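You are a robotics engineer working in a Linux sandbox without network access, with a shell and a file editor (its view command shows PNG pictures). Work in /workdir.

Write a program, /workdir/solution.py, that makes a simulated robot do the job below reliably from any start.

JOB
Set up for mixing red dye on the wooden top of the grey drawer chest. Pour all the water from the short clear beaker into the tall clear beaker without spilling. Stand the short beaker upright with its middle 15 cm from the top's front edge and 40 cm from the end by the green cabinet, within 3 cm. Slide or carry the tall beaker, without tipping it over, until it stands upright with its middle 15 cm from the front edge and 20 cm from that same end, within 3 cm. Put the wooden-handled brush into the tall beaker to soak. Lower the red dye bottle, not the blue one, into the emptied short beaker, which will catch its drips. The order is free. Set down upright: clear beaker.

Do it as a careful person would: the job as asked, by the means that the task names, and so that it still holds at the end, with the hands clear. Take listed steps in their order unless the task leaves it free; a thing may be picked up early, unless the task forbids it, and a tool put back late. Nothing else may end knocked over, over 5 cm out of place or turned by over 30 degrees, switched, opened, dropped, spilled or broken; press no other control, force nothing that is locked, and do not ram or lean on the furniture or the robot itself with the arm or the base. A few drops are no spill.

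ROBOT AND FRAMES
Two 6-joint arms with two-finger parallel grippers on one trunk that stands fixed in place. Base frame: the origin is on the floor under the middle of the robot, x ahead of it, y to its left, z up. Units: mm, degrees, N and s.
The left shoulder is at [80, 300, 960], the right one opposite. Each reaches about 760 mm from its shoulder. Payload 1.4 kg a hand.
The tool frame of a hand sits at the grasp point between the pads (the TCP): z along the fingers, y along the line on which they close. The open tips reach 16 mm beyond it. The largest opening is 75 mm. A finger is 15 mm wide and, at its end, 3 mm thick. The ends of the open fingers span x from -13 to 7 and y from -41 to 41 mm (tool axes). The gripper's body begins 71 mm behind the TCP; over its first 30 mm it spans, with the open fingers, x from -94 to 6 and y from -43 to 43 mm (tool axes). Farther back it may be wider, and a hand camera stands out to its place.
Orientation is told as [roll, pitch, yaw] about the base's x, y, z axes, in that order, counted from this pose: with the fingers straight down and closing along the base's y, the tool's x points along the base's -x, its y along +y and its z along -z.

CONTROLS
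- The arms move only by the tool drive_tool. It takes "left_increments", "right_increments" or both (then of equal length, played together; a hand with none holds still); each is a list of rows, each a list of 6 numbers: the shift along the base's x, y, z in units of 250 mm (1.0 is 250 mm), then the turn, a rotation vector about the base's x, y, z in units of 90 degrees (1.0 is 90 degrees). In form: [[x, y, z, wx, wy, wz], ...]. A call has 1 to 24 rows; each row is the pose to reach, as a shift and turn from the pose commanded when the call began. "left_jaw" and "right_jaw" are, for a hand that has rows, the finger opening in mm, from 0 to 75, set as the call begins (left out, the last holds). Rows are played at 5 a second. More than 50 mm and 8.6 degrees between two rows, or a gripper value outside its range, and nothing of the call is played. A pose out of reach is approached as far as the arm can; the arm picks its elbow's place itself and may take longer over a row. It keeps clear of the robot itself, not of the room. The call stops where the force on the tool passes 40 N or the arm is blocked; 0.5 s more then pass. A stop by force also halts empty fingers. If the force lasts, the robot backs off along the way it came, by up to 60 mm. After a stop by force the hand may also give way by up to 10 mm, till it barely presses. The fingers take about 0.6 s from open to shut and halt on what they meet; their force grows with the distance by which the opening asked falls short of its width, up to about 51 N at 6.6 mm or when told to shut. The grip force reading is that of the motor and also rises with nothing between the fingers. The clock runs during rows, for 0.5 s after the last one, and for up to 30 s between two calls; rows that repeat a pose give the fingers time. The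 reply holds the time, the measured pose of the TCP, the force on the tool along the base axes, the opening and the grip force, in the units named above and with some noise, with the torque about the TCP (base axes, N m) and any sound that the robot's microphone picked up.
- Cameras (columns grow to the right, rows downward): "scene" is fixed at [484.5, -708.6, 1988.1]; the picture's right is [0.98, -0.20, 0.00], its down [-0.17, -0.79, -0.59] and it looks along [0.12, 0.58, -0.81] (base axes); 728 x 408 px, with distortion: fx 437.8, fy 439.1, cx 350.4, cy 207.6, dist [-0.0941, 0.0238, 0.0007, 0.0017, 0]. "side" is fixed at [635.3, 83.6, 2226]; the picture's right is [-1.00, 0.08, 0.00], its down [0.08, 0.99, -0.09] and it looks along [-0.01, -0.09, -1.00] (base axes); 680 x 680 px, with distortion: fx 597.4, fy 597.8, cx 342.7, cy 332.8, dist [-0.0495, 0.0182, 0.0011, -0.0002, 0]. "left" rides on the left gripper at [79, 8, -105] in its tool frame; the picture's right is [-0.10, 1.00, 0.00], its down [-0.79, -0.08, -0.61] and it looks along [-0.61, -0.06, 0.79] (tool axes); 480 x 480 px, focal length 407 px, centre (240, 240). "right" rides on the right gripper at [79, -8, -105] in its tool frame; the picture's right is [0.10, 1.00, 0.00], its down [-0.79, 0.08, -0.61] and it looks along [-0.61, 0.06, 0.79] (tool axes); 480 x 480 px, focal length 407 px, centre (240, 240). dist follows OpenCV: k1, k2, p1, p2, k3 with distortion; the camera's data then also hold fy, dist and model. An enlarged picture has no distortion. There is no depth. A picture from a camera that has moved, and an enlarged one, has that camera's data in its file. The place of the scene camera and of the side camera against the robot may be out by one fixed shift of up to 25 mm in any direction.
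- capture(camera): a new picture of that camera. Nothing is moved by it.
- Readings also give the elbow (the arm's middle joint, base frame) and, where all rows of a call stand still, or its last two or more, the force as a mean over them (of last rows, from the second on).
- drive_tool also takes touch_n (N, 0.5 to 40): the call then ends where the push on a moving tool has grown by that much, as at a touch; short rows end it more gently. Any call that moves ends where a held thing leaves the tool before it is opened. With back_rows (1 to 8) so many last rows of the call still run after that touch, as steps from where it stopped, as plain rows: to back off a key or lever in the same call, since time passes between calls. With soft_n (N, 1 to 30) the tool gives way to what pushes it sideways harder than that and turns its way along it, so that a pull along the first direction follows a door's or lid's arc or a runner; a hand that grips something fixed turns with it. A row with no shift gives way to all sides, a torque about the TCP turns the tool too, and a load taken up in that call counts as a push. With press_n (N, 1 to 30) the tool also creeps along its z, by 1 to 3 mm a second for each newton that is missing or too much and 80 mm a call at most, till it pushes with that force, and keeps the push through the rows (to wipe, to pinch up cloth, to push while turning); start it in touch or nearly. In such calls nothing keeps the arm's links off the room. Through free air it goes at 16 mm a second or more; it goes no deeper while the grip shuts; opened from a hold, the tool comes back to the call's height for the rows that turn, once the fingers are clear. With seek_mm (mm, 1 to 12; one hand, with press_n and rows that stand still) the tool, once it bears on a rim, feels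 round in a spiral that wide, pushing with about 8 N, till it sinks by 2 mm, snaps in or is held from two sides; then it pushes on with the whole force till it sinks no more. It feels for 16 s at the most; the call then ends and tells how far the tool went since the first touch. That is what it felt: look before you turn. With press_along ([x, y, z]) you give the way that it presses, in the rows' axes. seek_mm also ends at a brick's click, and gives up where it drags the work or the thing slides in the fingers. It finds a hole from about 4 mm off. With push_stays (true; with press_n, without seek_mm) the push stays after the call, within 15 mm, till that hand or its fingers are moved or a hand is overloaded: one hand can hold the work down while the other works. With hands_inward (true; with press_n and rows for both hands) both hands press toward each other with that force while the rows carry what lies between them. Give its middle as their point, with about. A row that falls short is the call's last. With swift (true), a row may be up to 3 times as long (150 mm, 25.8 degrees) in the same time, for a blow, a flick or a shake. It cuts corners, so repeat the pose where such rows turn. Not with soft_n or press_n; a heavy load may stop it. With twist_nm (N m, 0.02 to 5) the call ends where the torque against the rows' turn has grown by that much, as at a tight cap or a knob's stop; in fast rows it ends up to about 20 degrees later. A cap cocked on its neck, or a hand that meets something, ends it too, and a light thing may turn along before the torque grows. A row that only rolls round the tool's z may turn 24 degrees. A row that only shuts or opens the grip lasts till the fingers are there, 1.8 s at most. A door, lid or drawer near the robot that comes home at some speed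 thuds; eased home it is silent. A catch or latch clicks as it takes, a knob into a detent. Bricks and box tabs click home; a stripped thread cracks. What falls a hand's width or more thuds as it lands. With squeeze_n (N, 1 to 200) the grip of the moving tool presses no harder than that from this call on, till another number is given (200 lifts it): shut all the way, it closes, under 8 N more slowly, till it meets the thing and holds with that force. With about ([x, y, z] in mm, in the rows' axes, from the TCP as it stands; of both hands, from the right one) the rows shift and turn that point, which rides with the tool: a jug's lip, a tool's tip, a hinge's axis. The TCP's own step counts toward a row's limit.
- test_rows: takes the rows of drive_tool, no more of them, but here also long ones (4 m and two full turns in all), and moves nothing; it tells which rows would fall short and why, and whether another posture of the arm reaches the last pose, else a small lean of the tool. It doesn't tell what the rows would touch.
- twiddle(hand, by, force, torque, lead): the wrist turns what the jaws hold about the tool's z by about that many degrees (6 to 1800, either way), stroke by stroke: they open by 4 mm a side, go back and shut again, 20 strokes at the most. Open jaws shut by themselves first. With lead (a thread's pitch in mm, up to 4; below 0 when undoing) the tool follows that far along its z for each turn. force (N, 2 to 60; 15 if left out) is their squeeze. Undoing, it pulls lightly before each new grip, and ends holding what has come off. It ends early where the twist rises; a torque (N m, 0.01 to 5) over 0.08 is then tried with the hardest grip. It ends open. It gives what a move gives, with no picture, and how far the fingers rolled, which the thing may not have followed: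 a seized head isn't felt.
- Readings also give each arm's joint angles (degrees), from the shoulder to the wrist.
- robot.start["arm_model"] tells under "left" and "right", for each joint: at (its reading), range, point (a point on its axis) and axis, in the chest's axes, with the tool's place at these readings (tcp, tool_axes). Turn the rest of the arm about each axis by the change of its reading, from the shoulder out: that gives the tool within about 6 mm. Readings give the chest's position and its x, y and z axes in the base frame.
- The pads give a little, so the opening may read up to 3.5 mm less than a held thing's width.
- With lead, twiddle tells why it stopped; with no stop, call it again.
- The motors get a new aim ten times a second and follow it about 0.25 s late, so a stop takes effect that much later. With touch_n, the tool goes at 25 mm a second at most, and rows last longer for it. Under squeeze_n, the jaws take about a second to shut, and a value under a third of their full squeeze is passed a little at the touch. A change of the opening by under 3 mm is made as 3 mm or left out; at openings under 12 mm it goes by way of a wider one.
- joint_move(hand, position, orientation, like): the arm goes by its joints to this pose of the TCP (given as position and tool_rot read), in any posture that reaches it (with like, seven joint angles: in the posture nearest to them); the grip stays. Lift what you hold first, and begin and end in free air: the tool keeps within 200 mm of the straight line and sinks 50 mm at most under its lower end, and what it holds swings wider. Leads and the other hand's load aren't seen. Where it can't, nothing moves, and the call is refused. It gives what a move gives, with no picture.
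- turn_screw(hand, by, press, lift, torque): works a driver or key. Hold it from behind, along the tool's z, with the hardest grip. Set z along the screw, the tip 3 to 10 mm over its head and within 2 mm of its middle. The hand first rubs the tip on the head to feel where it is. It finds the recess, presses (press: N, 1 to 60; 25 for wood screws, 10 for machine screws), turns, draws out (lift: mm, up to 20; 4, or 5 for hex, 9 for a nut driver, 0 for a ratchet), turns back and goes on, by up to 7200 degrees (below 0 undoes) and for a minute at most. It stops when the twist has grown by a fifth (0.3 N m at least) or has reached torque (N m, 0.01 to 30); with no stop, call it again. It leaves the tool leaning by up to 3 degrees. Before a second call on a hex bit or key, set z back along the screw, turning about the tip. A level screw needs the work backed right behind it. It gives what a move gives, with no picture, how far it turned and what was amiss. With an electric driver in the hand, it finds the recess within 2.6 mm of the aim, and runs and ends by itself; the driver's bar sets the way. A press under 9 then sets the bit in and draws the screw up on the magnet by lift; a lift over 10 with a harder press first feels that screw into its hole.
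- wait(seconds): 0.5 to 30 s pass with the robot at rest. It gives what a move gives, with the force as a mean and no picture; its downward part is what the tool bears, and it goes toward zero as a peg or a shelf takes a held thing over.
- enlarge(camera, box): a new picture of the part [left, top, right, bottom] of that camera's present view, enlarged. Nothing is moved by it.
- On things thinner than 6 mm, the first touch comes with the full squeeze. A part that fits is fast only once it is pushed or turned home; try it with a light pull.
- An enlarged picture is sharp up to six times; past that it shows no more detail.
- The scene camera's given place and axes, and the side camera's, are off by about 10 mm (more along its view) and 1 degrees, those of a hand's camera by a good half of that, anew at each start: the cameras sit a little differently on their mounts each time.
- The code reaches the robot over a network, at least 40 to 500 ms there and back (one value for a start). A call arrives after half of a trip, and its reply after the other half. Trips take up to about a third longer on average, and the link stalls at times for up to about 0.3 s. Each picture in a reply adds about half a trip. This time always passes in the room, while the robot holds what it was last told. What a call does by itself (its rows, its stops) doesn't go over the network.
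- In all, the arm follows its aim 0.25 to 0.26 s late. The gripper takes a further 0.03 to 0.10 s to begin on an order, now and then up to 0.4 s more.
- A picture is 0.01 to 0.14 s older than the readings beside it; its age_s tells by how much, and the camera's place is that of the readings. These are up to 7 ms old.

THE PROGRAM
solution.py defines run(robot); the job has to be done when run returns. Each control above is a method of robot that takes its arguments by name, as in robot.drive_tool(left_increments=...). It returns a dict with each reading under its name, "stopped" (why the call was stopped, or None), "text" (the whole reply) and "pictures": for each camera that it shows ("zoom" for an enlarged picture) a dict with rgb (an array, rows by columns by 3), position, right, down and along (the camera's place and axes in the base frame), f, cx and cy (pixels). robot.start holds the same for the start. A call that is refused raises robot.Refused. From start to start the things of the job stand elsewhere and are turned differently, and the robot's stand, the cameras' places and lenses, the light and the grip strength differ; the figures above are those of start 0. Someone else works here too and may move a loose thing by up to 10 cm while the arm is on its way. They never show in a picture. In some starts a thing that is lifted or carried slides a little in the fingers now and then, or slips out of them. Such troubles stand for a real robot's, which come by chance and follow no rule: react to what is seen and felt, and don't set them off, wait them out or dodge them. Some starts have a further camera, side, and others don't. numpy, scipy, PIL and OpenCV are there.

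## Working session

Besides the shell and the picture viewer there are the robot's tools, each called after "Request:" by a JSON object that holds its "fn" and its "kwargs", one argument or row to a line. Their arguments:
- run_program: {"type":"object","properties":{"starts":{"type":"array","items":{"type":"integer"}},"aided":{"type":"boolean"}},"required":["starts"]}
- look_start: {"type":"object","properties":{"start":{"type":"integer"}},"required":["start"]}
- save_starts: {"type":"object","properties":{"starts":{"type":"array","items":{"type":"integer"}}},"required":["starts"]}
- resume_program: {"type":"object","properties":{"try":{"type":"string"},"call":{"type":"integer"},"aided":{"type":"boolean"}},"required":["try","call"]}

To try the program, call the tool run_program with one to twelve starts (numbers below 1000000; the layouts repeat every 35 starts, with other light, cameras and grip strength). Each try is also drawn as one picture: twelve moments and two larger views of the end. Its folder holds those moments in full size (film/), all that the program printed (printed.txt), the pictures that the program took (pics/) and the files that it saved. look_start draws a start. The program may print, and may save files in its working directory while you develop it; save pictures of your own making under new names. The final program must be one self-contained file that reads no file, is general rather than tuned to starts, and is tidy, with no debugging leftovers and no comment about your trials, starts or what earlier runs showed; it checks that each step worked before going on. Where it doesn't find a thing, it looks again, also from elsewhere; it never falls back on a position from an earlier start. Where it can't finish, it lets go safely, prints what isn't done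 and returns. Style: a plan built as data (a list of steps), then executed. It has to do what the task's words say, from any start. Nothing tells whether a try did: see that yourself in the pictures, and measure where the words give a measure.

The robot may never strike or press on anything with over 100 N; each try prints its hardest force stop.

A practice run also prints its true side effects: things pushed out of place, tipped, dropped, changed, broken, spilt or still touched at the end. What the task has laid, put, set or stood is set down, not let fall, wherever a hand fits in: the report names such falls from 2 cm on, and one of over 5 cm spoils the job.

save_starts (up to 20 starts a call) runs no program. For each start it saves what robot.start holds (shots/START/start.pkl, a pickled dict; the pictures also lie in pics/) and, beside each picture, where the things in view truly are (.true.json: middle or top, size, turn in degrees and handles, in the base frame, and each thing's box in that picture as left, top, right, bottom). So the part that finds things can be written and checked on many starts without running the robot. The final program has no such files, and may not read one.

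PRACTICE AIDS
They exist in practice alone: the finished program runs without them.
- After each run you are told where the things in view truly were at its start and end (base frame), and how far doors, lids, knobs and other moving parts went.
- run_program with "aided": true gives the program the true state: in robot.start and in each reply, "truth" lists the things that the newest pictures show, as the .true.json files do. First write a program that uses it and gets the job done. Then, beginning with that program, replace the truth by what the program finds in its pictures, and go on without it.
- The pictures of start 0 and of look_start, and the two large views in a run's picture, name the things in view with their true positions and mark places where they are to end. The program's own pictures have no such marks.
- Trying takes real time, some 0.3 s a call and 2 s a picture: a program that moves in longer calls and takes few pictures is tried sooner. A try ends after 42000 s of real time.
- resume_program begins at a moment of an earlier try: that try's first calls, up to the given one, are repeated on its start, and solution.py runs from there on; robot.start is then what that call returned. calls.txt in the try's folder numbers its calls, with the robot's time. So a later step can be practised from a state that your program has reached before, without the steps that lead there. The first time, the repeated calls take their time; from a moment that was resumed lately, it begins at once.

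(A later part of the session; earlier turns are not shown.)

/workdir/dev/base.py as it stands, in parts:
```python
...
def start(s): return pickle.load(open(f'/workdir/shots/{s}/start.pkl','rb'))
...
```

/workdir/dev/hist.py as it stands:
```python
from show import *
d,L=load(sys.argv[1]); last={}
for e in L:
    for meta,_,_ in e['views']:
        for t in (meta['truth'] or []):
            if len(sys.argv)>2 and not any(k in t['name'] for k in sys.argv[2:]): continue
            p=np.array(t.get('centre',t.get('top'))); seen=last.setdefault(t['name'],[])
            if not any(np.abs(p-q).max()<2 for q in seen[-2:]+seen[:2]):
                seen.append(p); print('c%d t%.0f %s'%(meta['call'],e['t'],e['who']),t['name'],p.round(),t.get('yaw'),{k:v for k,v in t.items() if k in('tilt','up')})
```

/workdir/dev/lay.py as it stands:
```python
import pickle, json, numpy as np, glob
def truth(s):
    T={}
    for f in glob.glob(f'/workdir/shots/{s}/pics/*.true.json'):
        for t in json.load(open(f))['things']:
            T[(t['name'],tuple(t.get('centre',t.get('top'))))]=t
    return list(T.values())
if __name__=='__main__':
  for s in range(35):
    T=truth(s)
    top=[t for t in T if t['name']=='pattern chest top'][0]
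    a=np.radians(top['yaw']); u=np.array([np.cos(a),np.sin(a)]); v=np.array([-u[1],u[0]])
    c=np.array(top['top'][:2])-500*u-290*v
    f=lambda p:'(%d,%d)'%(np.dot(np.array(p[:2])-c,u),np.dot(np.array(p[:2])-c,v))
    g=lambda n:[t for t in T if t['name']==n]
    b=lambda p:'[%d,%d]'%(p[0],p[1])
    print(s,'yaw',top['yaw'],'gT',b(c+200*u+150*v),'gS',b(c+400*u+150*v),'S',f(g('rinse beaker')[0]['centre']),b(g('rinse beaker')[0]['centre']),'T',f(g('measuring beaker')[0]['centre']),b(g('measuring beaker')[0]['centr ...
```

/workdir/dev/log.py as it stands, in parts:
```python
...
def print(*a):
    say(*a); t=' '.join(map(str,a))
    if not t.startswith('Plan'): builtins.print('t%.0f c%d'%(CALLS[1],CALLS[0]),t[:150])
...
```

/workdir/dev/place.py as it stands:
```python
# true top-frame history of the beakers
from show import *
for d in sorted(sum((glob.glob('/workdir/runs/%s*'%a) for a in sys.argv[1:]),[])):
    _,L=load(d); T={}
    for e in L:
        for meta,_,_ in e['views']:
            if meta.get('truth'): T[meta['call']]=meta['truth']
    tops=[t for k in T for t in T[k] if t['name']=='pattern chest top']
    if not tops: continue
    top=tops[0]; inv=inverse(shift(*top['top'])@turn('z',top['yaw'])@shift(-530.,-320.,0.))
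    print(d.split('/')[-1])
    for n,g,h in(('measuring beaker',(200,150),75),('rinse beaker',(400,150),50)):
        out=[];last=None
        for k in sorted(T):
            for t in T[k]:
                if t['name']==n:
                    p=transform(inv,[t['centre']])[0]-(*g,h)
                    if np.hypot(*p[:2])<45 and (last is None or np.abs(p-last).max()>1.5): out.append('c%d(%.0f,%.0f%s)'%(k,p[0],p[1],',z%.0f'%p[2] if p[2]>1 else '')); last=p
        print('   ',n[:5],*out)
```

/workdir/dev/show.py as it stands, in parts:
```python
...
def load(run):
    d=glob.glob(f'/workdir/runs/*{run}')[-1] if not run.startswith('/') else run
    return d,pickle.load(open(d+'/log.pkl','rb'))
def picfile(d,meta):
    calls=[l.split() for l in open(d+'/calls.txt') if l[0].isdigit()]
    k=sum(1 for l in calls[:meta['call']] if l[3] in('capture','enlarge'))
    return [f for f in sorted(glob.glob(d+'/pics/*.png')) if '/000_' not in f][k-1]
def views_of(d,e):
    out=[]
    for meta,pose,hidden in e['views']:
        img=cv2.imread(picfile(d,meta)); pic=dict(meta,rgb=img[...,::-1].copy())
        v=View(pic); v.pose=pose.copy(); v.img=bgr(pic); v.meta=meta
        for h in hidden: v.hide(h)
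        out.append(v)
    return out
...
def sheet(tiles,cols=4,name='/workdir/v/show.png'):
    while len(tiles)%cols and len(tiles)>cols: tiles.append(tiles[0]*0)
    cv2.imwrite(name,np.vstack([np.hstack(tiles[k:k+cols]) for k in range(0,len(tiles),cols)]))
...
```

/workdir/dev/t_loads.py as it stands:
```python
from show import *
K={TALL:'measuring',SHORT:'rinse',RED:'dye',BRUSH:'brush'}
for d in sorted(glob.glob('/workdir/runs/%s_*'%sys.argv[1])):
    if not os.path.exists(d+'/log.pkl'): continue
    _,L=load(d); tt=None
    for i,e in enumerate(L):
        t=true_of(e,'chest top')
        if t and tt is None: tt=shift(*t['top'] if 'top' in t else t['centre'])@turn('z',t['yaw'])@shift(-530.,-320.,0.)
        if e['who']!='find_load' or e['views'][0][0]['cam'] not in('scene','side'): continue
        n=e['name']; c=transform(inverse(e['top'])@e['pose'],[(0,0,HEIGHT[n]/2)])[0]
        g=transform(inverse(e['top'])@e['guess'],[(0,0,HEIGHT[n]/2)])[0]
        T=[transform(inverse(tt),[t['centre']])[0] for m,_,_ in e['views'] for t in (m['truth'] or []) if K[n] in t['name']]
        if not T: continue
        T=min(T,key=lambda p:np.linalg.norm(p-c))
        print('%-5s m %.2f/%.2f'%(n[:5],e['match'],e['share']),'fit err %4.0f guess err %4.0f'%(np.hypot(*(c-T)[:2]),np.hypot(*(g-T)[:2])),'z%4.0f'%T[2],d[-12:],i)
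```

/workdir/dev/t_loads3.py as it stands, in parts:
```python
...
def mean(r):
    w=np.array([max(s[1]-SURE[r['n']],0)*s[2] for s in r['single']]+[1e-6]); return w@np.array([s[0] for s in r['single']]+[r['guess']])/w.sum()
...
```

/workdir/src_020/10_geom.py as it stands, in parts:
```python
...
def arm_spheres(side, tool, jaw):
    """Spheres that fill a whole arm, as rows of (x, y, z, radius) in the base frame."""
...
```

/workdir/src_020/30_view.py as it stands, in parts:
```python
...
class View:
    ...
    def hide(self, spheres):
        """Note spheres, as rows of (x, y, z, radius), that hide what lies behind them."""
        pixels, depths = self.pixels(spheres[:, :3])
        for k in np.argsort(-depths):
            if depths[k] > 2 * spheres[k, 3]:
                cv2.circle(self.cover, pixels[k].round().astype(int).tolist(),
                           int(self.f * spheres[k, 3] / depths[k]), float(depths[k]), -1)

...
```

View /workdir/runs/020_start107/film.png

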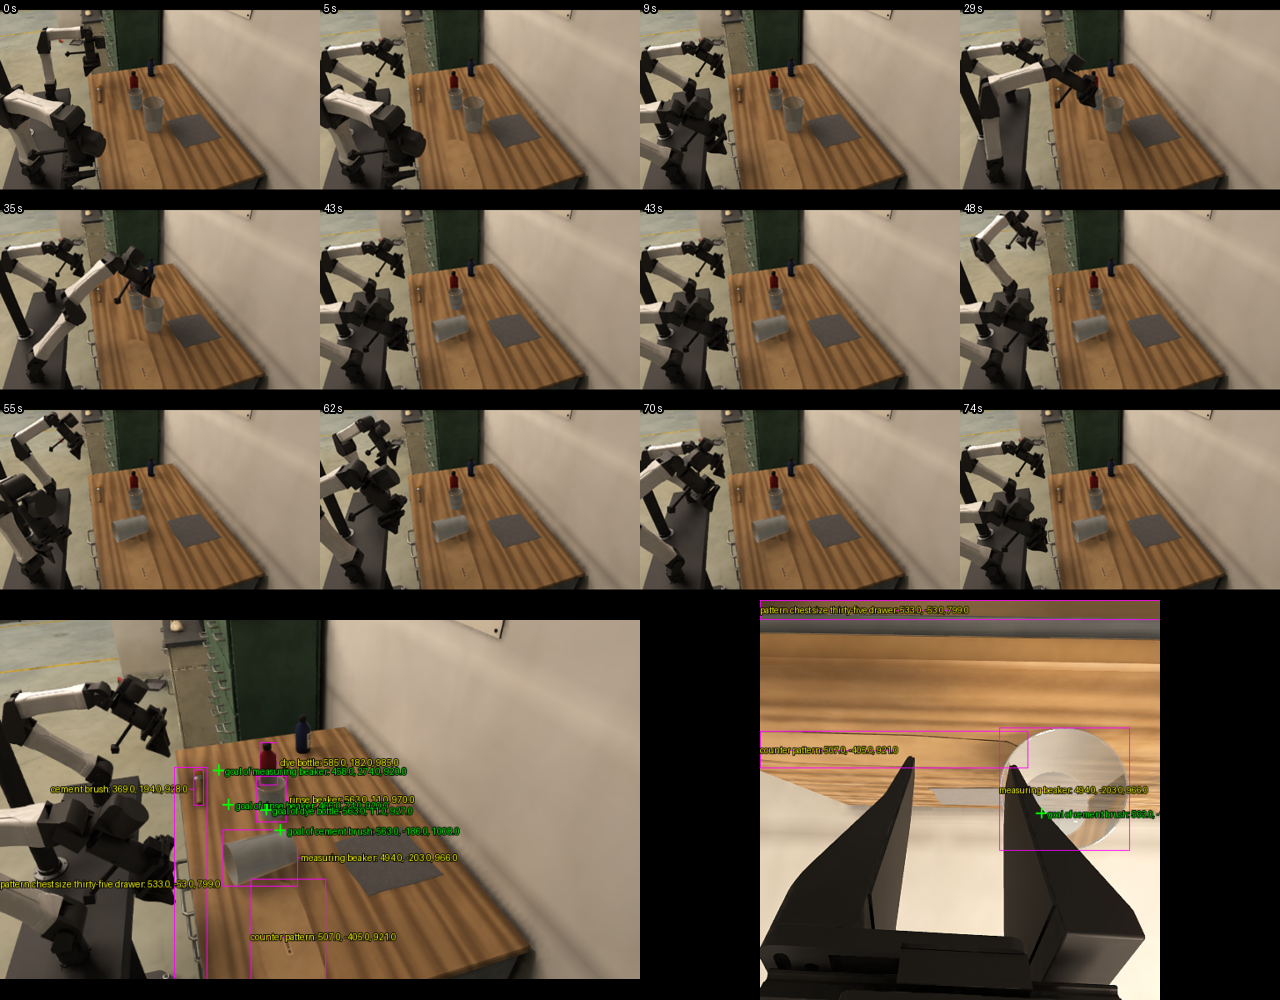

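```bash
cd /workdir; export OMP_NUM_THREADS=1 OPENBLAS_NUM_THREADS=1; grep -n "" runs/020_start109/log.txt | grep -B30 -A12 "no way to put the brush" | cut -c1-170; echo; grep -v "^      \|handle" runs/020_start109/log.txt | grep -B22 "did not end" | cut -c1-170;  cd dev; python3 hist.py 020_start109 measuring brush
```

```text
247:  realign [0.  0.  0.8]
248:      133 search tall  0.61/1.00 d3
249:      134 search blue  0.52/1.00 d1
250:      135 search red b 0.51/1.00 d8
251:      136 search short 0.49/0.65 d6
252:    137 find_handle handle m 0.29/1.00 [-0.6, -43.9, -6.6, 17.2, 3.5, 0.0]
253:      138 search brush 0.53/1.00 d114
254:== put the brush into the tall beaker: left pitch 95 cost 14
255:      139 confirm tall  0.61/1.00 d0
256:      140 confirm blue  0.53/1.00 d1
257:      141 confirm brush 0.52/1.00 d0
258:    142 look brush m 0.75/0.89 [4.5, -5.7, -4.4, -0.3, 1.1, -0.9]
259:    143 look brush m 0.82/0.90 [2.8, -4.3, -2.6, 1.6, -1.3, -2.0]
260:  realign [ 5.  -5.5 -4.4]
261:== put the brush into the tall beaker: left pitch 95 cost 14
262:  settle left t335 c199 [432, 83, 971] err [0, -1, -1, 0, 0, 0] lead [0, 1, 2, 0, 0, 0] w 44.1
263:    144 look brush m 0.78/0.08 [-0.2, -1.6, -1.4, 0.8, 1.0, -1.0]
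264:    145 look brush m 0.21/0.08 [18.3, -0.2, -4.5, 0.8, -0.3, 0.3]
265:  settle left t343 c205 [434, 79, 937] err [1, -1, 9, 0, 0, 0] lead [-1, 1, -10, 1, 2, -1] w 44.1
266:  set_jaw left t345 c206 [425, 78, 936] err [-8, -1, 8, 0, 2, 0] lead [0, 0, 0, 0, 0, 0] w 17.1
267:  hold: lean 91.4 w 17.1 tcp in thing [ -7.    0.  166.4] err [-8, -1, 8, 0, 2, 0]
268:  realign [0.  0.  5.5]
269:  settle left t350 c209 [425, 78, 960] err [0, 0, -1, 0, 0, 0] lead [0, 2, 19, -1, -3, 1] w 17.1
270:  hold: lean 91.5 w 17.1 tcp in thing [ -7.    0.  166.4] err [0, 0, -1, 0, 0, 0]
271:    146 find_load brush m 0.87/0.09 [10.2, 23.3, 47.5, 21.5, 5.4, -1.5]
272:    147 find_load brush m 0.37/0.52 [12.1, -20.2, -76.7, -49.2, -12.1, -4.1]
273:      148 confirm tall  0.00/0.00 d0
274:      149 confirm blue  0.00/0.00 d0
275:  realign [-1.2 -8.8 22.6]
276:  load: lean 41.1 level 23.8
277:Setback: no way to put the brush into the tall beaker with this grip
278:      150 search tall  0.61/1.00 d0
279:      151 search blue  0.52/1.00 d1
280:      152 search red b 0.52/1.00 d0
281:      153 search short 0.43/0.66 d1
282:Setback: no way to set the brush down
283:      154 search tall  0.60/1.00 d0
284:      155 search blue  0.53/1.00 d0
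285:      156 search red b 0.52/1.00 d0
286:      157 search short 0.43/0.66 d0
287:Setback: no way to set the brush down
288:      158 search tall  0.61/1.00 d1
289:      159 search blue  0.53/1.00 d0

    18 find_load tall beaker m 0.69/0.22 [-2.5, 1.2, 4.9, -0.7, 0.5, -0.6]
  hold: lean 1.2 w 6.6 tcp in thing [ -2.9  45.2 140.2] err [0, -1, -1, 0, 0, 0]
  realign [0.  0.  3.8]
  settle left t40 c24 [638, 65, 1080] err [-1, 1, 2, 0, 0, 0] lead [2, -1, -7, 0, 0, 0] w 6.6
    19 find_load tall beaker m 0.70/0.23 [12.8, -4.0, 11.8, -5.0, -11.8, 0.9]
  hold: lean 13.1 w 6.6 tcp in thing [ -3.8  44.4 132.9] err [-1, 1, 2, 0, 0, 0]
    20 find_load tall beaker m 0.77/0.96 [-14.6, -6.7, -7.2, 5.2, 11.3, -0.1]
  realign [ 3.9 11.6  0. ]
  load: lean 1.0 level 2.6
  settle left t46 c29 [611, 94, 1070] err [0, 1, 0, 0, 0, 0] lead [0, 1, 9, -1, -1, 1] w 6.6
  settle left t50 c31 [522, 180, 1072] err [-1, 0, 1, 0, 0, 0] lead [1, 0, 1, 0, -1, 0] w 6.6
  settle left t56 c33 [485, 472, 1070] err [-1, 0, 0, 0, 0, 0] lead [3, 0, -2, 1, 0, 0] w 6.6
    25 find_load tall beaker m 0.64/0.21 [-0.0, -3.5, -6.8, -0.2, 0.8, -0.4]
  hold: lean 0.7 w 6.6 tcp in thing [ -3.7  47.7 139.7] err [-1, 0, 0, 0, 0, 0]
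    26 find_load tall beaker m 0.63/0.97 [-1.2, 8.7, 2.3, -0.4, -1.6, 0.8]
  realign [ 3.  -9.1 -0. ]
  load: lean 1.2 level 2.6
  settle left t60 c36 [488, 466, 1078] err [0, 0, 0, 0, 0, 0] lead [3, 0, -2, 1, 0, 0] w 6.6
  sink 15->-0 left t68 c42 [493, 468, 1062] err [5, 2, 15, 1, -2, 0] lead [3, 0, -2, 1, 0, 0] w 6.6
  set_jaw left t70 c43 [493, 468, 1063] err [5, 2, 15, 1, -2, 0] lead [3, 0, -2, 1, 0, 0] w 39.6
  settle left t73 c44 [486, 465, 1098] err [2, 0, 2, 0, 0, 0] lead [0, 0, 0, 0, 0, 0] w 39.6
  realign [-0.  -0.  -2.6]
Setback: the tall beaker did not end at its place
c2 t6 tie_to_fingers measuring beaker [626.  20. 995.] -165.0 {'tilt': 0}
c2 t6 tie_to_fingers cement brush [418. 157. 928.] 103.0 {'tilt': 0}
c22 t36 find_load measuring beaker [625.  17. 996.] -166.0 {'tilt': 1}
c25 t40 find_load measuring beaker [ 624.   18. 1014.] -166.0 {'tilt': 1}
c34 t56 find_load measuring beaker [ 491.  429. 1005.] -140.0 {'tilt': 1}
c46 t77 search measuring beaker [553. 371. 995.] -141.0 {'tilt': 0}
c58 t99 find_load measuring beaker [554. 373. 995.] -140.0 {'tilt': 0}
c61 t103 find_load measuring beaker [ 555.  373. 1011.] -139.0 {'tilt': 1}
c65 t109 find_load measuring beaker [ 493.  418. 1011.] -133.0 {'tilt': 0}
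c80 t132 search measuring beaker [496. 420. 995.] -133.0 {'tilt': 0}
c210 t350 find_load cement brush [407. 155. 951.] 102.0 {'tilt': 1}
```

```bash
cd /workdir; export OMP_NUM_THREADS=1 OPENBLAS_NUM_THREADS=1; grep -v "^      \|handle" runs/020_start90/log.txt | grep -B32 -A1 "^Setback: stopped" | cut -c1-170;  cd dev; python3 hist.py 020_start90 rinse; grep "search" ../runs/020_start128/log.txt | tail -12;  grep "search" ../runs/020_start139/log.txt | tail -12
```

```text
  settle left t82 c48 [512, 272, 1075] err [1, 1, 0, 0, 0, 0] lead [6, 1, 7, 1, -2, 0] w 4.8
  sink 15->-4 left t92 c55 [517, 272, 1056] err [5, 1, 16, 0, -2, 0] lead [6, 1, 7, 1, -2, 0] w 4.8
  set_jaw left t93 c56 [516, 272, 1052] err [4, 1, 12, 0, -2, 0] lead [6, 1, 7, 1, -2, 0] w 39.8
  settle left t97 c58 [506, 273, 1084] err [-1, 1, -3, 0, 0, 0] lead [2, -1, 8, 0, -1, 0] w 39.8
  realign [0.  0.  9.7]
== pour the water and stand the short beaker at its place: left pitch 52 cost 24
    41 look short beaker m 0.27/0.87 [-3.5, -3.2, 10.6, 0.1, 0.2, 0.0]
    42 look short beaker m 0.23/0.87 [7.0, -3.2, 4.4, -1.3, -0.1, 0.0]
Setback: the hand's camera does not see the short beaker where it stood
  realign [0. 0. 0.]
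Plan: pour the water and stand the short beaker at its place; put the red bottle into the short beaker; put the brush into the tall beaker
== pour the water and stand the short beaker at its place: left pitch 49 cost 31
    58 look short beaker m 0.72/0.50 [-11.6, 0.8, -25.4, -1.6, 3.4, 0.0]
    59 look short beaker m 0.75/0.50 [-14.6, -0.1, -23.8, -1.4, 4.4, 0.0]
  realign [-10.1   1.5 -12.8]
== pour the water and stand the short beaker at its place: left pitch 46 cost 26
  settle left t128 c71 [609, 208, 1042] err [1, 0, 1, 0, 0, 0] lead [5, 1, -3, 1, 0, 0] w 37.0
    60 look short beaker m 0.84/0.37 [-2.4, -0.6, -1.2, -0.7, 0.7, 0.0]
    61 look short beaker m 0.84/0.37 [-2.4, -0.8, -1.2, -0.2, 0.4, -0.0]
  settle left t136 c76 [613, 205, 997] err [1, -1, 1, 0, 0, 0] lead [3, -2, 8, 0, -2, 0] w 37.0
  set_jaw left t137 c77 [612, 206, 998] err [1, 0, 2, 0, -1, 0] lead [0, 0, 0, 0, 0, 0] w 6.6
    62 find_load short beaker m 0.74/0.48 [4.0, -1.0, 0.3, 0.5, -1.0, -2.0]
  hold: lean 3.0 w 6.6 tcp in thing [ -5.1 -35.   89.3] err [1, 0, 2, 0, -1, 0]
  realign [0.  0.  1.9]
  settle left t142 c81 [613, 205, 1012] err [1, -1, 1, 0, 0, 0] lead [10, 1, 9, 0, -2, 0] w 6.6
    63 find_load short beaker m 0.71/0.52 [4.3, -0.3, -0.2, -0.3, -0.0, -0.4]
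  hold: lean 3.3 w 6.6 tcp in thing [ -9.4 -34.9  89.2] err [1, -1, 1, 0, 0, 0]
    64 find_load short beaker m 0.63/0.81 [-4.3, -1.5, 0.9, 2.4, -1.9, 1.0]
  realign [5.6 3.1 0. ]
  load: lean 0.2 level -10.9
  settle left t148 c85 [586, 179, 1016] err [0, -1, 3, 0, -1, 0] lead [2, 1, 13, 0, -2, 1] w 6.6
   !! [86, 150.5] stopped in row 7 (left hand): the held thing left the tool; the commanded pose is now the measured one ['stopped in row 7 (left hand): the held thing le
Setback: stopped in row 7 (left hand): the held thing left the tool; the commanded pose is now the measured one
  realign [ 0.   0.  10.9]
c2 t4 tie_to_fingers rinse beaker [607. 241. 970.] 178.0 {'tilt': 0}
c78 t137 find_load rinse beaker [607. 238. 970.] 178.0 {'tilt': 1}
c82 t142 find_load rinse beaker [607. 236. 983.] 178.0 {'tilt': 1}
c88 t153 search rinse beaker [589. 198. 977.] 172.0 {'tilt': 5}
c90 t159 search rinse beaker [667.  26. 978.] -128.0 {'tilt': 19}
c92 t170 confirm rinse beaker [ 296. -287.   37.] -109.0 {'tilt': 87}
      161 search short 0.42/0.58 d387
      162 search short 0.16/1.00 d423
      163 search short 0.00/0.00 d0
      164 search short 0.41/0.59 d3
      178 search red b 0.53/1.00 d0
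      179 search blue  0.52/1.00 d2
      180 search short 0.52/1.00 d182
      181 search tall  0.48/0.71 d4
      183 search red b 0.53/1.00 d0
      184 search short 0.52/1.00 d3
      185 search blue  0.52/1.00 d0
      186 search tall  0.49/0.73 d2
      104 search red b 0.46/1.00 d8
      106 search brush 0.54/1.00 d125
      120 search short 0.51/1.00 d183
      121 search blue  0.49/1.00 d2
      122 search tall  0.30/0.87 d193
      123 search red b 0.46/1.00 d0
      125 search tall  0.48/0.61 d7
      126 search blue  0.50/1.00 d1
      127 search short 0.50/1.00 d1
      128 search tall  0.31/0.86 d183
      129 search red b 0.47/1.00 d0
      131 search tall  0.47/0.62 d1
```

```bash
cd /workdir; export OMP_NUM_THREADS=1 OPENBLAS_NUM_THREADS=1; grep -A24 "^Setback: stopped" runs/020_start90/log.txt | cut -c1-170; grep "!! .86" runs/020_start90/log.txt | cut -c100-700; sed -n 84,95p runs/020_start90/calls.txt; ls runs/020_start90/film; cd dev; cat > t_pic.py <<'E'
from show import *
d=glob.glob(f'/workdir/runs/*{sys.argv[1]}')[-1]
T=[]
for c in sys.argv[2:]:
    img=cv2.imread(picfile(d,{'call':int(c)})); s=640/max(img.shape[:2]); img=cv2.resize(img,None,fx=s,fy=s,interpolation=cv2.INTER_CUBIC); o=np.zeros((640,640,3),np.uint8); o[:img.shape[0],:img.shape[1]]=img
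    cv2.putText(o,'c'+c,(2,14),0,.5,(0,255,255),1); T.append(o)
sheet(T,2)
E
python3 t_pic.py 020_start90 82 83 88 90
```

```text
Setback: stopped in row 7 (left hand): the held thing left the tool; the commanded pose is now the measured one
      69 search red b 0.64/1.00 d3
      70 search tall  0.53/1.00 d1
      71 search short 0.57/0.85 d26
      72 search blue  0.48/1.00 d2
      73 search brush 0.55/0.96 d162
  realign [ 0.   0.  10.9]
      74 search red b 0.64/1.00 d0
      75 search tall  0.56/1.00 d2
      76 search short 0.52/1.00 d195
      77 search blue  0.50/1.00 d0
      78 search brush 0.53/1.00 d167
Plan: pour the water and stand the short beaker at its place; put the red bottle into the short beaker; put the brush into the tall beaker
== pour the water and stand the short beaker at its place: left pitch 61 cost 52
   !! [91, 169.8] None ['heard: thud']
      79 confirm tall  0.56/1.00 d2
      80 confirm short 0.07/1.00 d6
Setback: the short beaker is no longer where it stood
      81 search red b 0.63/1.00 d0
      82 search tall  0.55/1.00 d2
      83 search short 0.29/1.00 d367
      84 search blue  0.50/1.00 d1
      85 search brush 0.47/0.83 d178
  realign [0. 0. 0.]
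      86 search red b 0.63/1.00 d0
 now the measured one ['stopped in row 7 (left hand): the held thing left the tool; the commanded pose is now the measured one']
84 147.1 s drive_tool
85 148.2 s drive_tool
86 150.5 s drive_tool
87 152.6 s drive_tool
88 152.9 s enlarge
89 159.3 s drive_tool
90 159.6 s enlarge
91 169.8 s drive_tool
92 170.1 s enlarge
93 170.7 s enlarge
94 178.0 s drive_tool
95 178.2 s enlarge
00_0s.png
01_26s.png
02_44s.png
03_55s.png
04_78s.png
05_96s.png
06_114s.png
07_140s.png
08_170s.png
09_194s.png
10_231s.png
11_271s.png
```

View /workdir/v/show.png

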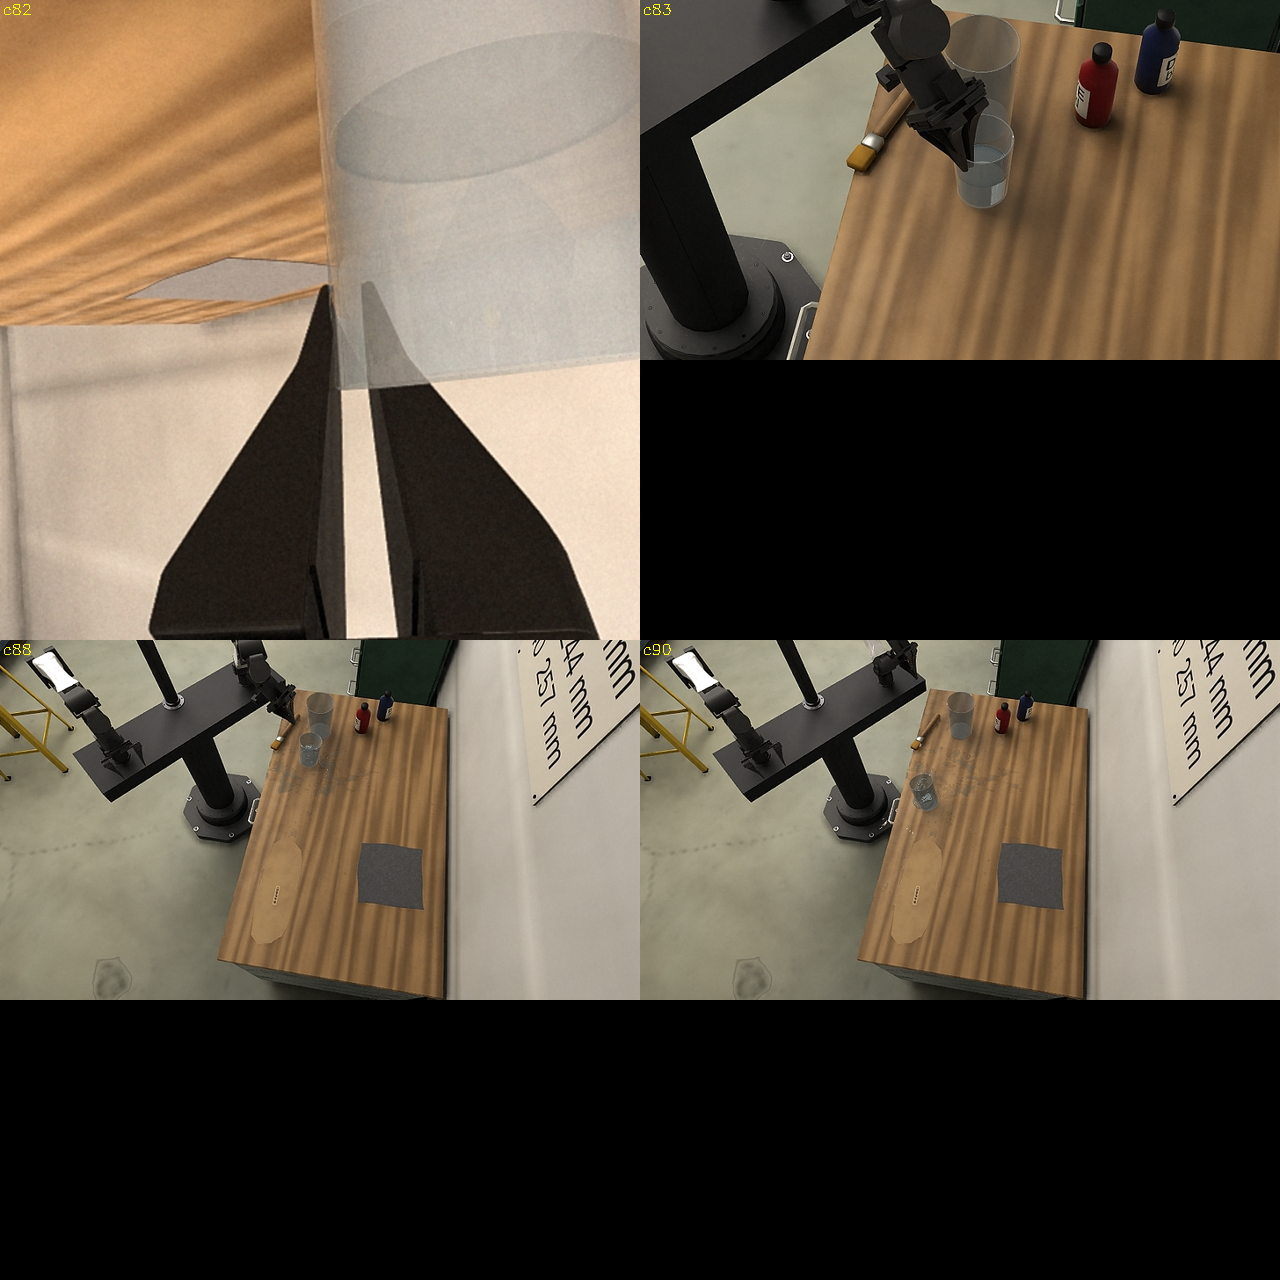

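```bash
cd /workdir/dev; export OMP_NUM_THREADS=1 OPENBLAS_NUM_THREADS=1; python3 place.py 020; python3 hist.py 020_start133 brush; python3 hist.py 020_start88 measuring | head -6;  python3 hist.py 020_start135 measuring; grep -B8 "no longer" ../runs/020_start133/log.txt ../runs/020_start88/log.txt | cut -c22-150; grep -v "^      \|handle" ../runs/020_start137/log.txt | tail -22 | cut -c1-160; python3 t_loads.py 020 | sort -k7,7n | awk '{for(i=1;i<=NF;i++) if($i=="fit"&&$(i+2)>9) print}'
```

```text
020_start107
    measu
    rinse
020_start109
    measu c34(-7,-7,z10) c65(4,-6,z16) c80(3,-3)
    rinse c130(-6,4,z14) c143(-1,-0) c194(-0,3)
020_start111
    measu c50(-3,-9,z17) c63(-4,3)
    rinse c108(-7,1,z15) c120(4,1) c221(4,5)
020_start116
    measu c62(5,-5,z21) c74(-0,9)
    rinse c119(-4,7,z14) c132(3,5) c183(10,9)
020_start128
    measu c99(4,-6,z17) c114(12,6)
    rinse c164(-0,-0,z12) c175(3,-2)
020_start133
    measu c127(-3,-1,z15) c141(-7,2)
    rinse c187(-12,-3,z10) c200(2,6) c248(4,8)
020_start135
    measu c101(-2,16,z15) c135(1,-2,z15) c146(1,-2)
    rinse c191(-9,0,z16) c203(5,6)
020_start137
    measu c39(23,-21,z17) c52(22,-13)
    rinse c101(5,0,z13) c113(4,4) c170(5,6)
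020_start138
    measu c197(2,6,z17) c208(-2,0)
    rinse c94(-2,-4,z19) c108(-1,1)
020_start139
    measu c31(1,-8,z19) c45(7,5)
    rinse c93(-8,3,z18) c103(-1,-0) c150(2,3)
020_start88
    measu c72(8,-7,z20) c86(1,11)
    rinse c138(-10,-13,z16) c150(4,9)
020_start90
    measu c45(-13,-25,z16) c60(-0,9) c90(-3,12)
    rinse
c2 t5 tie_to_fingers cement brush [409. -37. 928.] 167.0 {'tilt': 0}
c93 t203 find_load cement brush [413. -37. 954.] 167.0 {'tilt': 5}
c96 t210 find_load cement brush [ 419. -196.  957.] -113.0 {'tilt': 3}
c110 t235 search cement brush [ 425. -197.  928.] -111.0 {'tilt': 0}
c263 t519 find_load cement brush [ 430. -200.  956.] -111.0 {'tilt': 15}
c271 t538 find_load cement brush [ 455.  277. 1207.] -170.0 {'tilt': 85}
c300 t586 search cement brush [ 456.  259. 1018.] 46.0 {'tilt': 90}
c2 t5 tie_to_fingers measuring beaker [ 651. -305.  995.] 2.0 {'tilt': 0}
c19 t59 find_load measuring beaker [ 664. -307.  996.] -10.0 {'tilt': 2}
c22 t64 find_load measuring beaker [ 663. -307. 1011.] -10.0 {'tilt': 2}
c31 t83 find_load measuring beaker [ 441.  -13. 1011.] 44.0 {'tilt': 1}
c43 t107 search measuring beaker [441.  29. 995.] 44.0 {'tilt': 0}
c51 t129 confirm measuring beaker [501. -18. 995.] 45.0 {'tilt': 0}
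c2 t4 tie_to_fingers measuring beaker [ 578. -112.  995.] 172.0 {'tilt': 0}
c23 t61 find_load measuring beaker [ 586. -112.  997.] -180.0 {'tilt': 1}
c26 t64 find_load measuring beaker [ 586. -114. 1012.] 180.0 {'tilt': 1}
c30 t70 find_load measuring beaker [ 445.  -79. 1005.] -167.0 {'tilt': 3}
c43 t91 search measuring beaker [455. -66. 995.] -166.0 {'tilt': 0}
c92 t165 find_load measuring beaker [455. -69. 997.] -164.0 {'tilt': 2}
c95 t168 find_load measuring beaker [ 456.  -69. 1012.] -164.0 {'tilt': 2}
c101 t179 find_load measuring beaker [ 503.  273. 1010.] -139.0 {'tilt': 9}
c117 t203 search measuring beaker [523. 230. 995.] -140.0 {'tilt': 0}
c128 t223 find_load measuring beaker [522. 228. 996.] -140.0 {'tilt': 1}
c131 t227 find_load measuring beaker [ 520.  228. 1010.] -140.0 {'tilt': 1}
c135 t232 find_load measuring beaker [ 485.  270. 1010.] -136.0 {'tilt': 0}
c146 t250 search measuring beaker [485. 270. 995.] -139.0 {'tilt': 0}
log.txt-  settle right t53 c22 [583, -199, 1083] err [-3, 0, -1, 0, 0, 0] lead [0, 0, 0, 0, 0, 0] w 5.2
log.txt-    19 find_load tall beaker m 0.73/0.35 [0.9, 0.5, -0.1, -0.0, -0.1, 2.5]
log.txt-  hold: lean 4.4 w 5.2 tcp in thing [ -7.8 -45.8 138.9] err [-3, 0, -1, 0, 0, 0]
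log.txt-    20 find_load tall beaker m 0.78/0.24 [-10.4, 1.4, -0.5, -0.2, 3.4, 0.1]
log.txt-      21 confirm short 0.58/0.70 d1
log.txt-      22 confirm blue  0.45/0.14 d10
log.txt-      23 confirm red b 0.63/0.88 d2
log.txt-      24 confirm brush 0.05/0.71 d2
log.txt:Setback: the brush is no longer where it stood

og.txt-      33 search red b 0.41/1.00 d0
og.txt-      34 search blue  0.38/1.00 d0
og.txt-      35 search brush 0.22/1.00 d525
og.txt-  realign [0. 0. 0.]
og.txt-      36 search brush 0.22/1.00 d565
og.txt-      37 search brush 0.34/0.94 d508
og.txt-== stand the tall beaker at its place: left pitch 40 cost 12
og.txt-      38 confirm tall  -0.07/1.00 d10
og.txt:Setback: the tall beaker is no longer where it stood
   !! [185, 341.0] None ['left hand out of reach, approached as far as the arm can: row 1 (row 1: joint 4 at its end (1 is at the shoulder); short by 16.0 mm an
   !! [186, 342.1] None ['left hand out of reach, approached as far as the arm can: row 1 (row 1: joint 4 at its end (1 is at the shoulder); short by 8.0 mm and
  settle left t342 c186 [452, 18, 947] err [0, 0, 0, 0, 0, 0] lead [-1, 1, 15, 0, -1, 0] w 17.1
  hold: lean 93.7 w 17.1 tcp in thing [ -7.    0.  166.4] err [0, 0, 0, 0, 0, 0]
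    114 find_load brush m 0.73/0.96 [-9.4, 0.7, -7.7, -1.6, 0.5, 2.0]
  realign [ 6.9 -0.6  5.6]
  load: lean 92.0 level 6.6
  settle left t348 c188 [440, 114, 1093] err [0, -2, -1, 0, 0, 0] lead [-1, 1, 15, 0, -1, 0] w 17.1
  settle left t352 c190 [418, 223, 1110] err [-1, 3, -2, 0, 0, 0] lead [-2, 5, 11, 0, -1, 1] w 17.1
  settle left t356 c192 [470, 281, 1272] err [0, 1, -1, 0, 0, 0] lead [0, 2, 13, 0, -1, 0] w 17.1
  settle left t360 c194 [529, 371, 1268] err [2, 0, 0, 0, 0, 0] lead [3, 3, 9, -1, -1, 1] w 17.1
  hold: lean 0.2 w 17.1 tcp in thing [ -7.    0.  166.4] err [2, 0, 0, 0, 0, 0]
    117 find_load brush m 0.45/0.99 [-3.3, -2.5, -1.0, -2.6, -5.7, -3.6]
  realign [10.3 -0.9  2. ]
  load: lean 6.1 level 8.6
  settle left t365 c197 [538, 371, 1268] err [1, 0, -2, 0, 0, 0] lead [0, 0, 14, 0, 0, 0] w 17.1
  sink 171->-14 left t399 c220 [538, 371, 1083] err [1, 0, 15, 0, -2, 0] lead [0, 0, 14, 0, 0, 0] w 17.1
  set_jaw left t401 c221 [538, 371, 1082] err [1, 0, 14, 0, -2, 0] lead [0, 0, 14, 0, 0, 0] w 44.0
  settle left t405 c223 [506, 366, 1090] err [-3, 0, -5, 0, 0, 0] lead [-4, 0, 10, 0, 0, 0] w 44.0
  realign [-0.  -0.  -8.6]
All is done.
END {'short': [404.0, 157.0], 'tall ': [220.0, 139.0], 'red b': [396.0, 160.0], 'blue ': [129.0, 429.0], 'brush': [220.0, 139.0]} [225, 408.5]
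brush m 0.37/0.52 fit err   25 guess err    2 z  31 020_start109 147
brush m 0.39/0.99 fit err   12 guess err    6 z 287 020_start133 205
brush m 0.43/0.93 fit err   11 guess err    4 z 261 020_start116 145
brush m 0.87/0.09 fit err   26 guess err    2 z  31 020_start109 146
tall  m 0.61/0.32 fit err   24 guess err    4 z  92 020_start135 75
tall  m 0.61/0.98 fit err   11 guess err   13 z 100 /020_start90 20
tall  m 0.71/0.85 fit err   12 guess err   15 z  92 020_start128 80
red b m 0.52/0.12 fit err   10 guess err    4 z  70 020_start135 179
red b m 0.44/0.52 fit err   17 guess err   12 z  79 020_start116 117
red b m 0.42/0.14 fit err   18 guess err   10 z 182 020_start116 123
red b m 0.28/0.32 fit err   32 guess err   10 z 182 020_start116 124
```

```bash
cd /workdir/dev; export OMP_NUM_THREADS=1 OPENBLAS_NUM_THREADS=1; grep -v "^      \|handle" ../runs/020_start137/log.txt | sed -n 8,40p | cut -c1-220; echo; grep -v "^      \|handle" ../runs/020_start135/log.txt | grep -B14 "did not end" | cut -c1-160; python3 show.py 020_start135 74 75 020_start133 20 24 020_start88 35 37 020_start90 41 020_start109 147 020_start116 117 123 020_start109 19 020_start107 14
```

```text
    14 look tall beaker m 0.79/0.51 [-6.2, 3.7, -14.9, 2.5, 2.2, 0.0]
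    15 look tall beaker m 0.79/0.51 [-6.3, 4.1, -14.9, 2.9, 2.2, 0.0]
  realign [-4.3  1.5 -7.6]
== set the tall beaker aside: left pitch 58 cost 19
   !! [15, 44.9] None ['left hand out of reach, approached as far as the arm can: row 1 (row 1: the arm is stretched; short by 6.0 mm and 1.0 degrees)']
   !! [17, 46.9] None ['left hand out of reach, approached as far as the arm can: row 1 (row 1: the arm is stretched; short by 4.0 mm and 0.0 degrees)']
   !! [20, 50.5] None ['left hand out of reach, approached as far as the arm can: row 1 (row 1: the arm is stretched; short by 5.0 mm and 0.0 degrees)']
  settle left t52 c21 [622, 74, 1092] err [-1, 1, -2, 0, 0, 0] lead [10, 1, 3, 0, 1, 0] w 40.0
    16 look tall beaker m 0.78/0.27 [2.0, -2.9, -1.5, -0.3, -0.6, 0.0]
    17 look tall beaker m 0.78/0.28 [6.5, -4.4, -2.5, -0.6, -0.9, -0.0]
  settle left t60 c27 [632, 71, 1055] err [0, 0, -1, 0, 0, 0] lead [8, -4, 13, 0, 0, 0] w 40.0
  set_jaw left t62 c28 [632, 70, 1055] err [0, 0, -1, 0, 0, 0] lead [0, 0, 0, 0, 0, 0] w 5.3
    18 find_load tall beaker m 0.78/0.28 [14.0, -7.2, 11.7, -6.6, -7.6, 1.9]
  hold: lean 7.4 w 5.3 tcp in thing [ -9.8  45.7 138. ] err [0, 0, -1, 0, 0, 0]
  realign [0.  0.  4.6]
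  settle left t66 c31 [631, 71, 1070] err [0, 0, 0, 0, 0, 0] lead [4, 0, -4, 0, 0, 0] w 5.3
    19 find_load tall beaker m 0.79/0.28 [5.3, -1.7, 0.3, -0.6, -0.4, 0.3]
  hold: lean 7.9 w 5.3 tcp in thing [-14.8  45.9 138.9] err [0, 0, 0, 0, 0, 0]
    20 find_load tall beaker m 0.75/0.67 [-23.6, 6.4, -5.0, 2.5, 5.3, -0.6]
  realign [18.  -3.8  0. ]
  load: lean 2.5 level -3.0
  settle left t74 c35 [530, 220, 1068] err [0, -1, -3, 0, 0, 0] lead [3, 4, 4, -1, -1, 1] w 5.3
  settle left t76 c36 [516, 288, 1073] err [3, 1, 2, 0, -1, 0] lead [3, 4, 4, -1, -1, 1] w 5.3
  settle left t81 c38 [517, 417, 1071] err [-1, 1, 0, 0, 0, 0] lead [7, 3, 1, 0, -1, 0] w 5.3
    25 find_load tall beaker m 0.63/0.29 [1.7, -2.4, 2.9, -0.2, -5.3, -1.8]
  hold: lean 5.2 w 5.3 tcp in thing [-10.3  47.2 138.3] err [-1, 1, 0, 0, 0, 0]
    26 find_load tall beaker m 0.70/0.64 [-1.1, 3.6, -1.5, 0.2, 5.7, 1.4]
  realign [-5.1 -3.4 -0. ]
  load: lean 0.7 level -3.0
  settle left t86 c43 [517, 415, 1070] err [1, 0, 0, 0, 0, 0] lead [3, 0, 3, 0, -1, 0] w 5.3
  sink 15->0 left t93 c48 [519, 415, 1055] err [3, 0, 10, 1, -2, 0] lead [3, 0, 3, 0, -1, 0] w 5.3
  set_jaw left t95 c49 [519, 415, 1053] err [2, 0, 7, 0, -2, 0] lead [3, 0, 3, 0, -1, 0] w 40.3
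  settle left t98 c50 [511, 412, 1091] err [0, 0, -1, 0, 0, 0] lead [0, 0, 0, 0, 0, 0] w 40.3

  load: lean 11.3 level 3.6
  settle left t173 c98 [482, -16, 1071] err [1, 1, -2, 0, 0, 0] lead [0, -1, 1, -1, 0, 1] w 5.3
  settle left t177 c99 [507, 276, 1076] err [-1, -1, 2, -1, 1, 0] lead [0, -1, 1, -1, 0, 1] w 5.3
  settle left t179 c100 [501, 313, 1078] err [0, 0, 3, -1, 0, 1] lead [0, -1, 1, -1, 0, 1] w 5.3
    80 find_load tall beaker m 0.74/0.39 [16.5, 8.8, -4.4, 8.3, -6.6, 3.9]
  hold: lean 9.7 w 5.3 tcp in thing [-15.1  45.8 135.5] err [0, 0, 3, -1, 0, 1]
    81 find_load tall beaker m 0.52/0.34 [2.6, -5.6, 0.6, -0.4, -1.2, -0.3]
  realign [-1.4  5.   0. ]
  load: lean 10.1 level 3.6
  settle left t187 c107 [490, 319, 1072] err [-1, 0, -2, 0, 0, 0] lead [3, -3, -8, -1, 1, 0] w 5.3
  sink 15->1 left t193 c112 [495, 319, 1058] err [5, 0, 9, 0, -1, 0] lead [3, -3, -8, -1, 1, 0] w 5.3
  set_jaw left t195 c113 [495, 319, 1058] err [5, 1, 9, 0, -1, 0] lead [3, -3, -8, -1, 1, 0] w 40.3
  settle left t199 c115 [486, 319, 1106] err [1, 0, 6, 0, -1, 0] lead [-1, -1, -6, 0, 1, 0] w 40.3
  realign [-0.  -0.  -3.6]
Setback: the tall beaker did not end at its place
```

View /workdir/v/show.png

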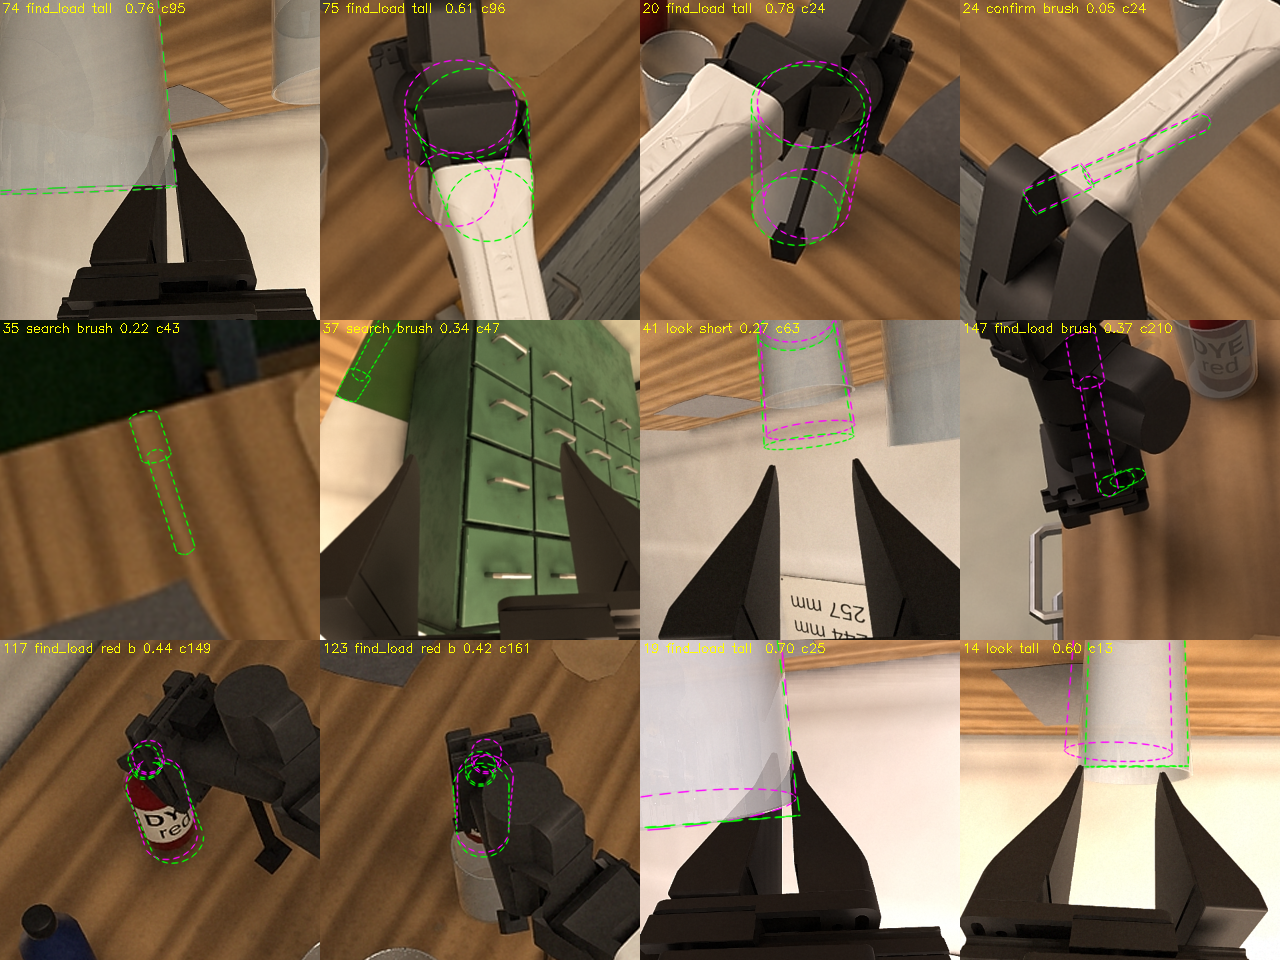

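```bash
cd /workdir/dev; export OMP_NUM_THREADS=1 OPENBLAS_NUM_THREADS=1; cat >> show.py <<'E'
OLD_HAND=np.array([(x, y, -90) for x in (-14, -44, -74) for y in (-27, 0, 27)]+[(-44, 0, -125), (-44, 0, -166)],float)
def arms_of(hidden):
    "tool poses and jaws from logged mask spheres (runs up to 020)"
    out=[]
    for side,sp in zip(('left','right'),np.split(hidden[0],2)):
        P=sp[:11,:3]; R,_=Rotation.align_vectors(P-P.mean(0),OLD_HAND-OLD_HAND.mean(0)); T=np.eye(4); T[:3,:3]=R.as_matrix(); T[:3,3]=P.mean(0)-R.apply(OLD_HAND.mean(0))
        out.append((side,T,np.linalg.norm(sp[15,:3]-sp[16,:3])-4))
    return out
E
cat > t_mask.py <<'E'
from show import *
T=[]
for run,i,k in eval(sys.argv[1]):
    d,L=load(run); e=L[i]; v=views_of(d,e)[k]
    if len(sys.argv)>2:
        v.cover[:]=np.inf
        for side,tool,jaw in arms_of(e['views'][k][2]): v.hide(arm_spheres(side,tool,jaw))
    s=430/max(v.img.shape[:2]); img=cv2.resize(np.clip(v.img*1.5,0,255).astype(np.uint8),None,fx=s,fy=s,interpolation=cv2.INTER_AREA); m=cv2.resize(np.isfinite(v.cover).astype(np.uint8),None,fx=s,fy=s)
    cv2.drawContours(img,cv2.findContours(m,cv2.RETR_LIST,cv2.CHAIN_APPROX_NONE)[0],-1,(0,255,0),1)
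    o=np.zeros((330,430,3),np.uint8); h=min(330,img.shape[0]); o[:h,:img.shape[1]]=img[:h]; T.append(o)
sheet(T,3)
E
python3 t_mask.py "[('020_start135',75,0),('020_start133',20,0),('020_start109',147,0),('020_start116',123,0),('020_start116',117,0),('020_start133',205,0),('020_start107',9,0),('020_start88',35,0),('019_start88',118,1),('020_start128',80,0),('020_start137',117,0),('020_start133',4,0)]"; python3 - <<'E'
from base import *
m=start(0)['arm_model']['left']
for j in m['joints'] if isinstance(m,dict) and 'joints' in m else m: print(j)
print({k:v for k,v in m.items() if k!='joints'})
E
```

```text
at
range
point
axis
slides
tcp
tool_axes
{'at': [0.06, 4.79, 0.0, 87.43, 87.56, 89.68, -0.24], 'range': [[-148.0, 173.0], [-88.0, 118.0], [0.0, 0.0], [2.0, 175.0], [-88.0, 88.0], [2.0, 178.0], [-118.0, 118.0]], 'point': [[60.0, 300.0, -40.9], [80.0, 300.0, 0.0], [80.0, 300.0, 0.0], [102.1, 299.9, 263.1], [349.2, 299.7, 313.5], [389.0, 299.7, 239.7], [349.6, 299.5, 204.2]], 'axis': [[0.0, 0.0, -1.0], [0.001, 1.0, 0.0], [0.0, 0.0, 0.0], [0.001, 1.0, 0.0], [0.001, 1.0, 0.0], [1.0, -0.001, 0.0039], [-0.0038, 0.0055, 1.0]], 'slides': [False, False, False, False, False, False, False], 'tcp': [306.1, 299.0, 73.1], 'tool_axes': [[-1.0, 0.0052, -0.0039], [0.0052, 1.0, -0.0055], [0.0038, -0.0055, -1.0]]}
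```

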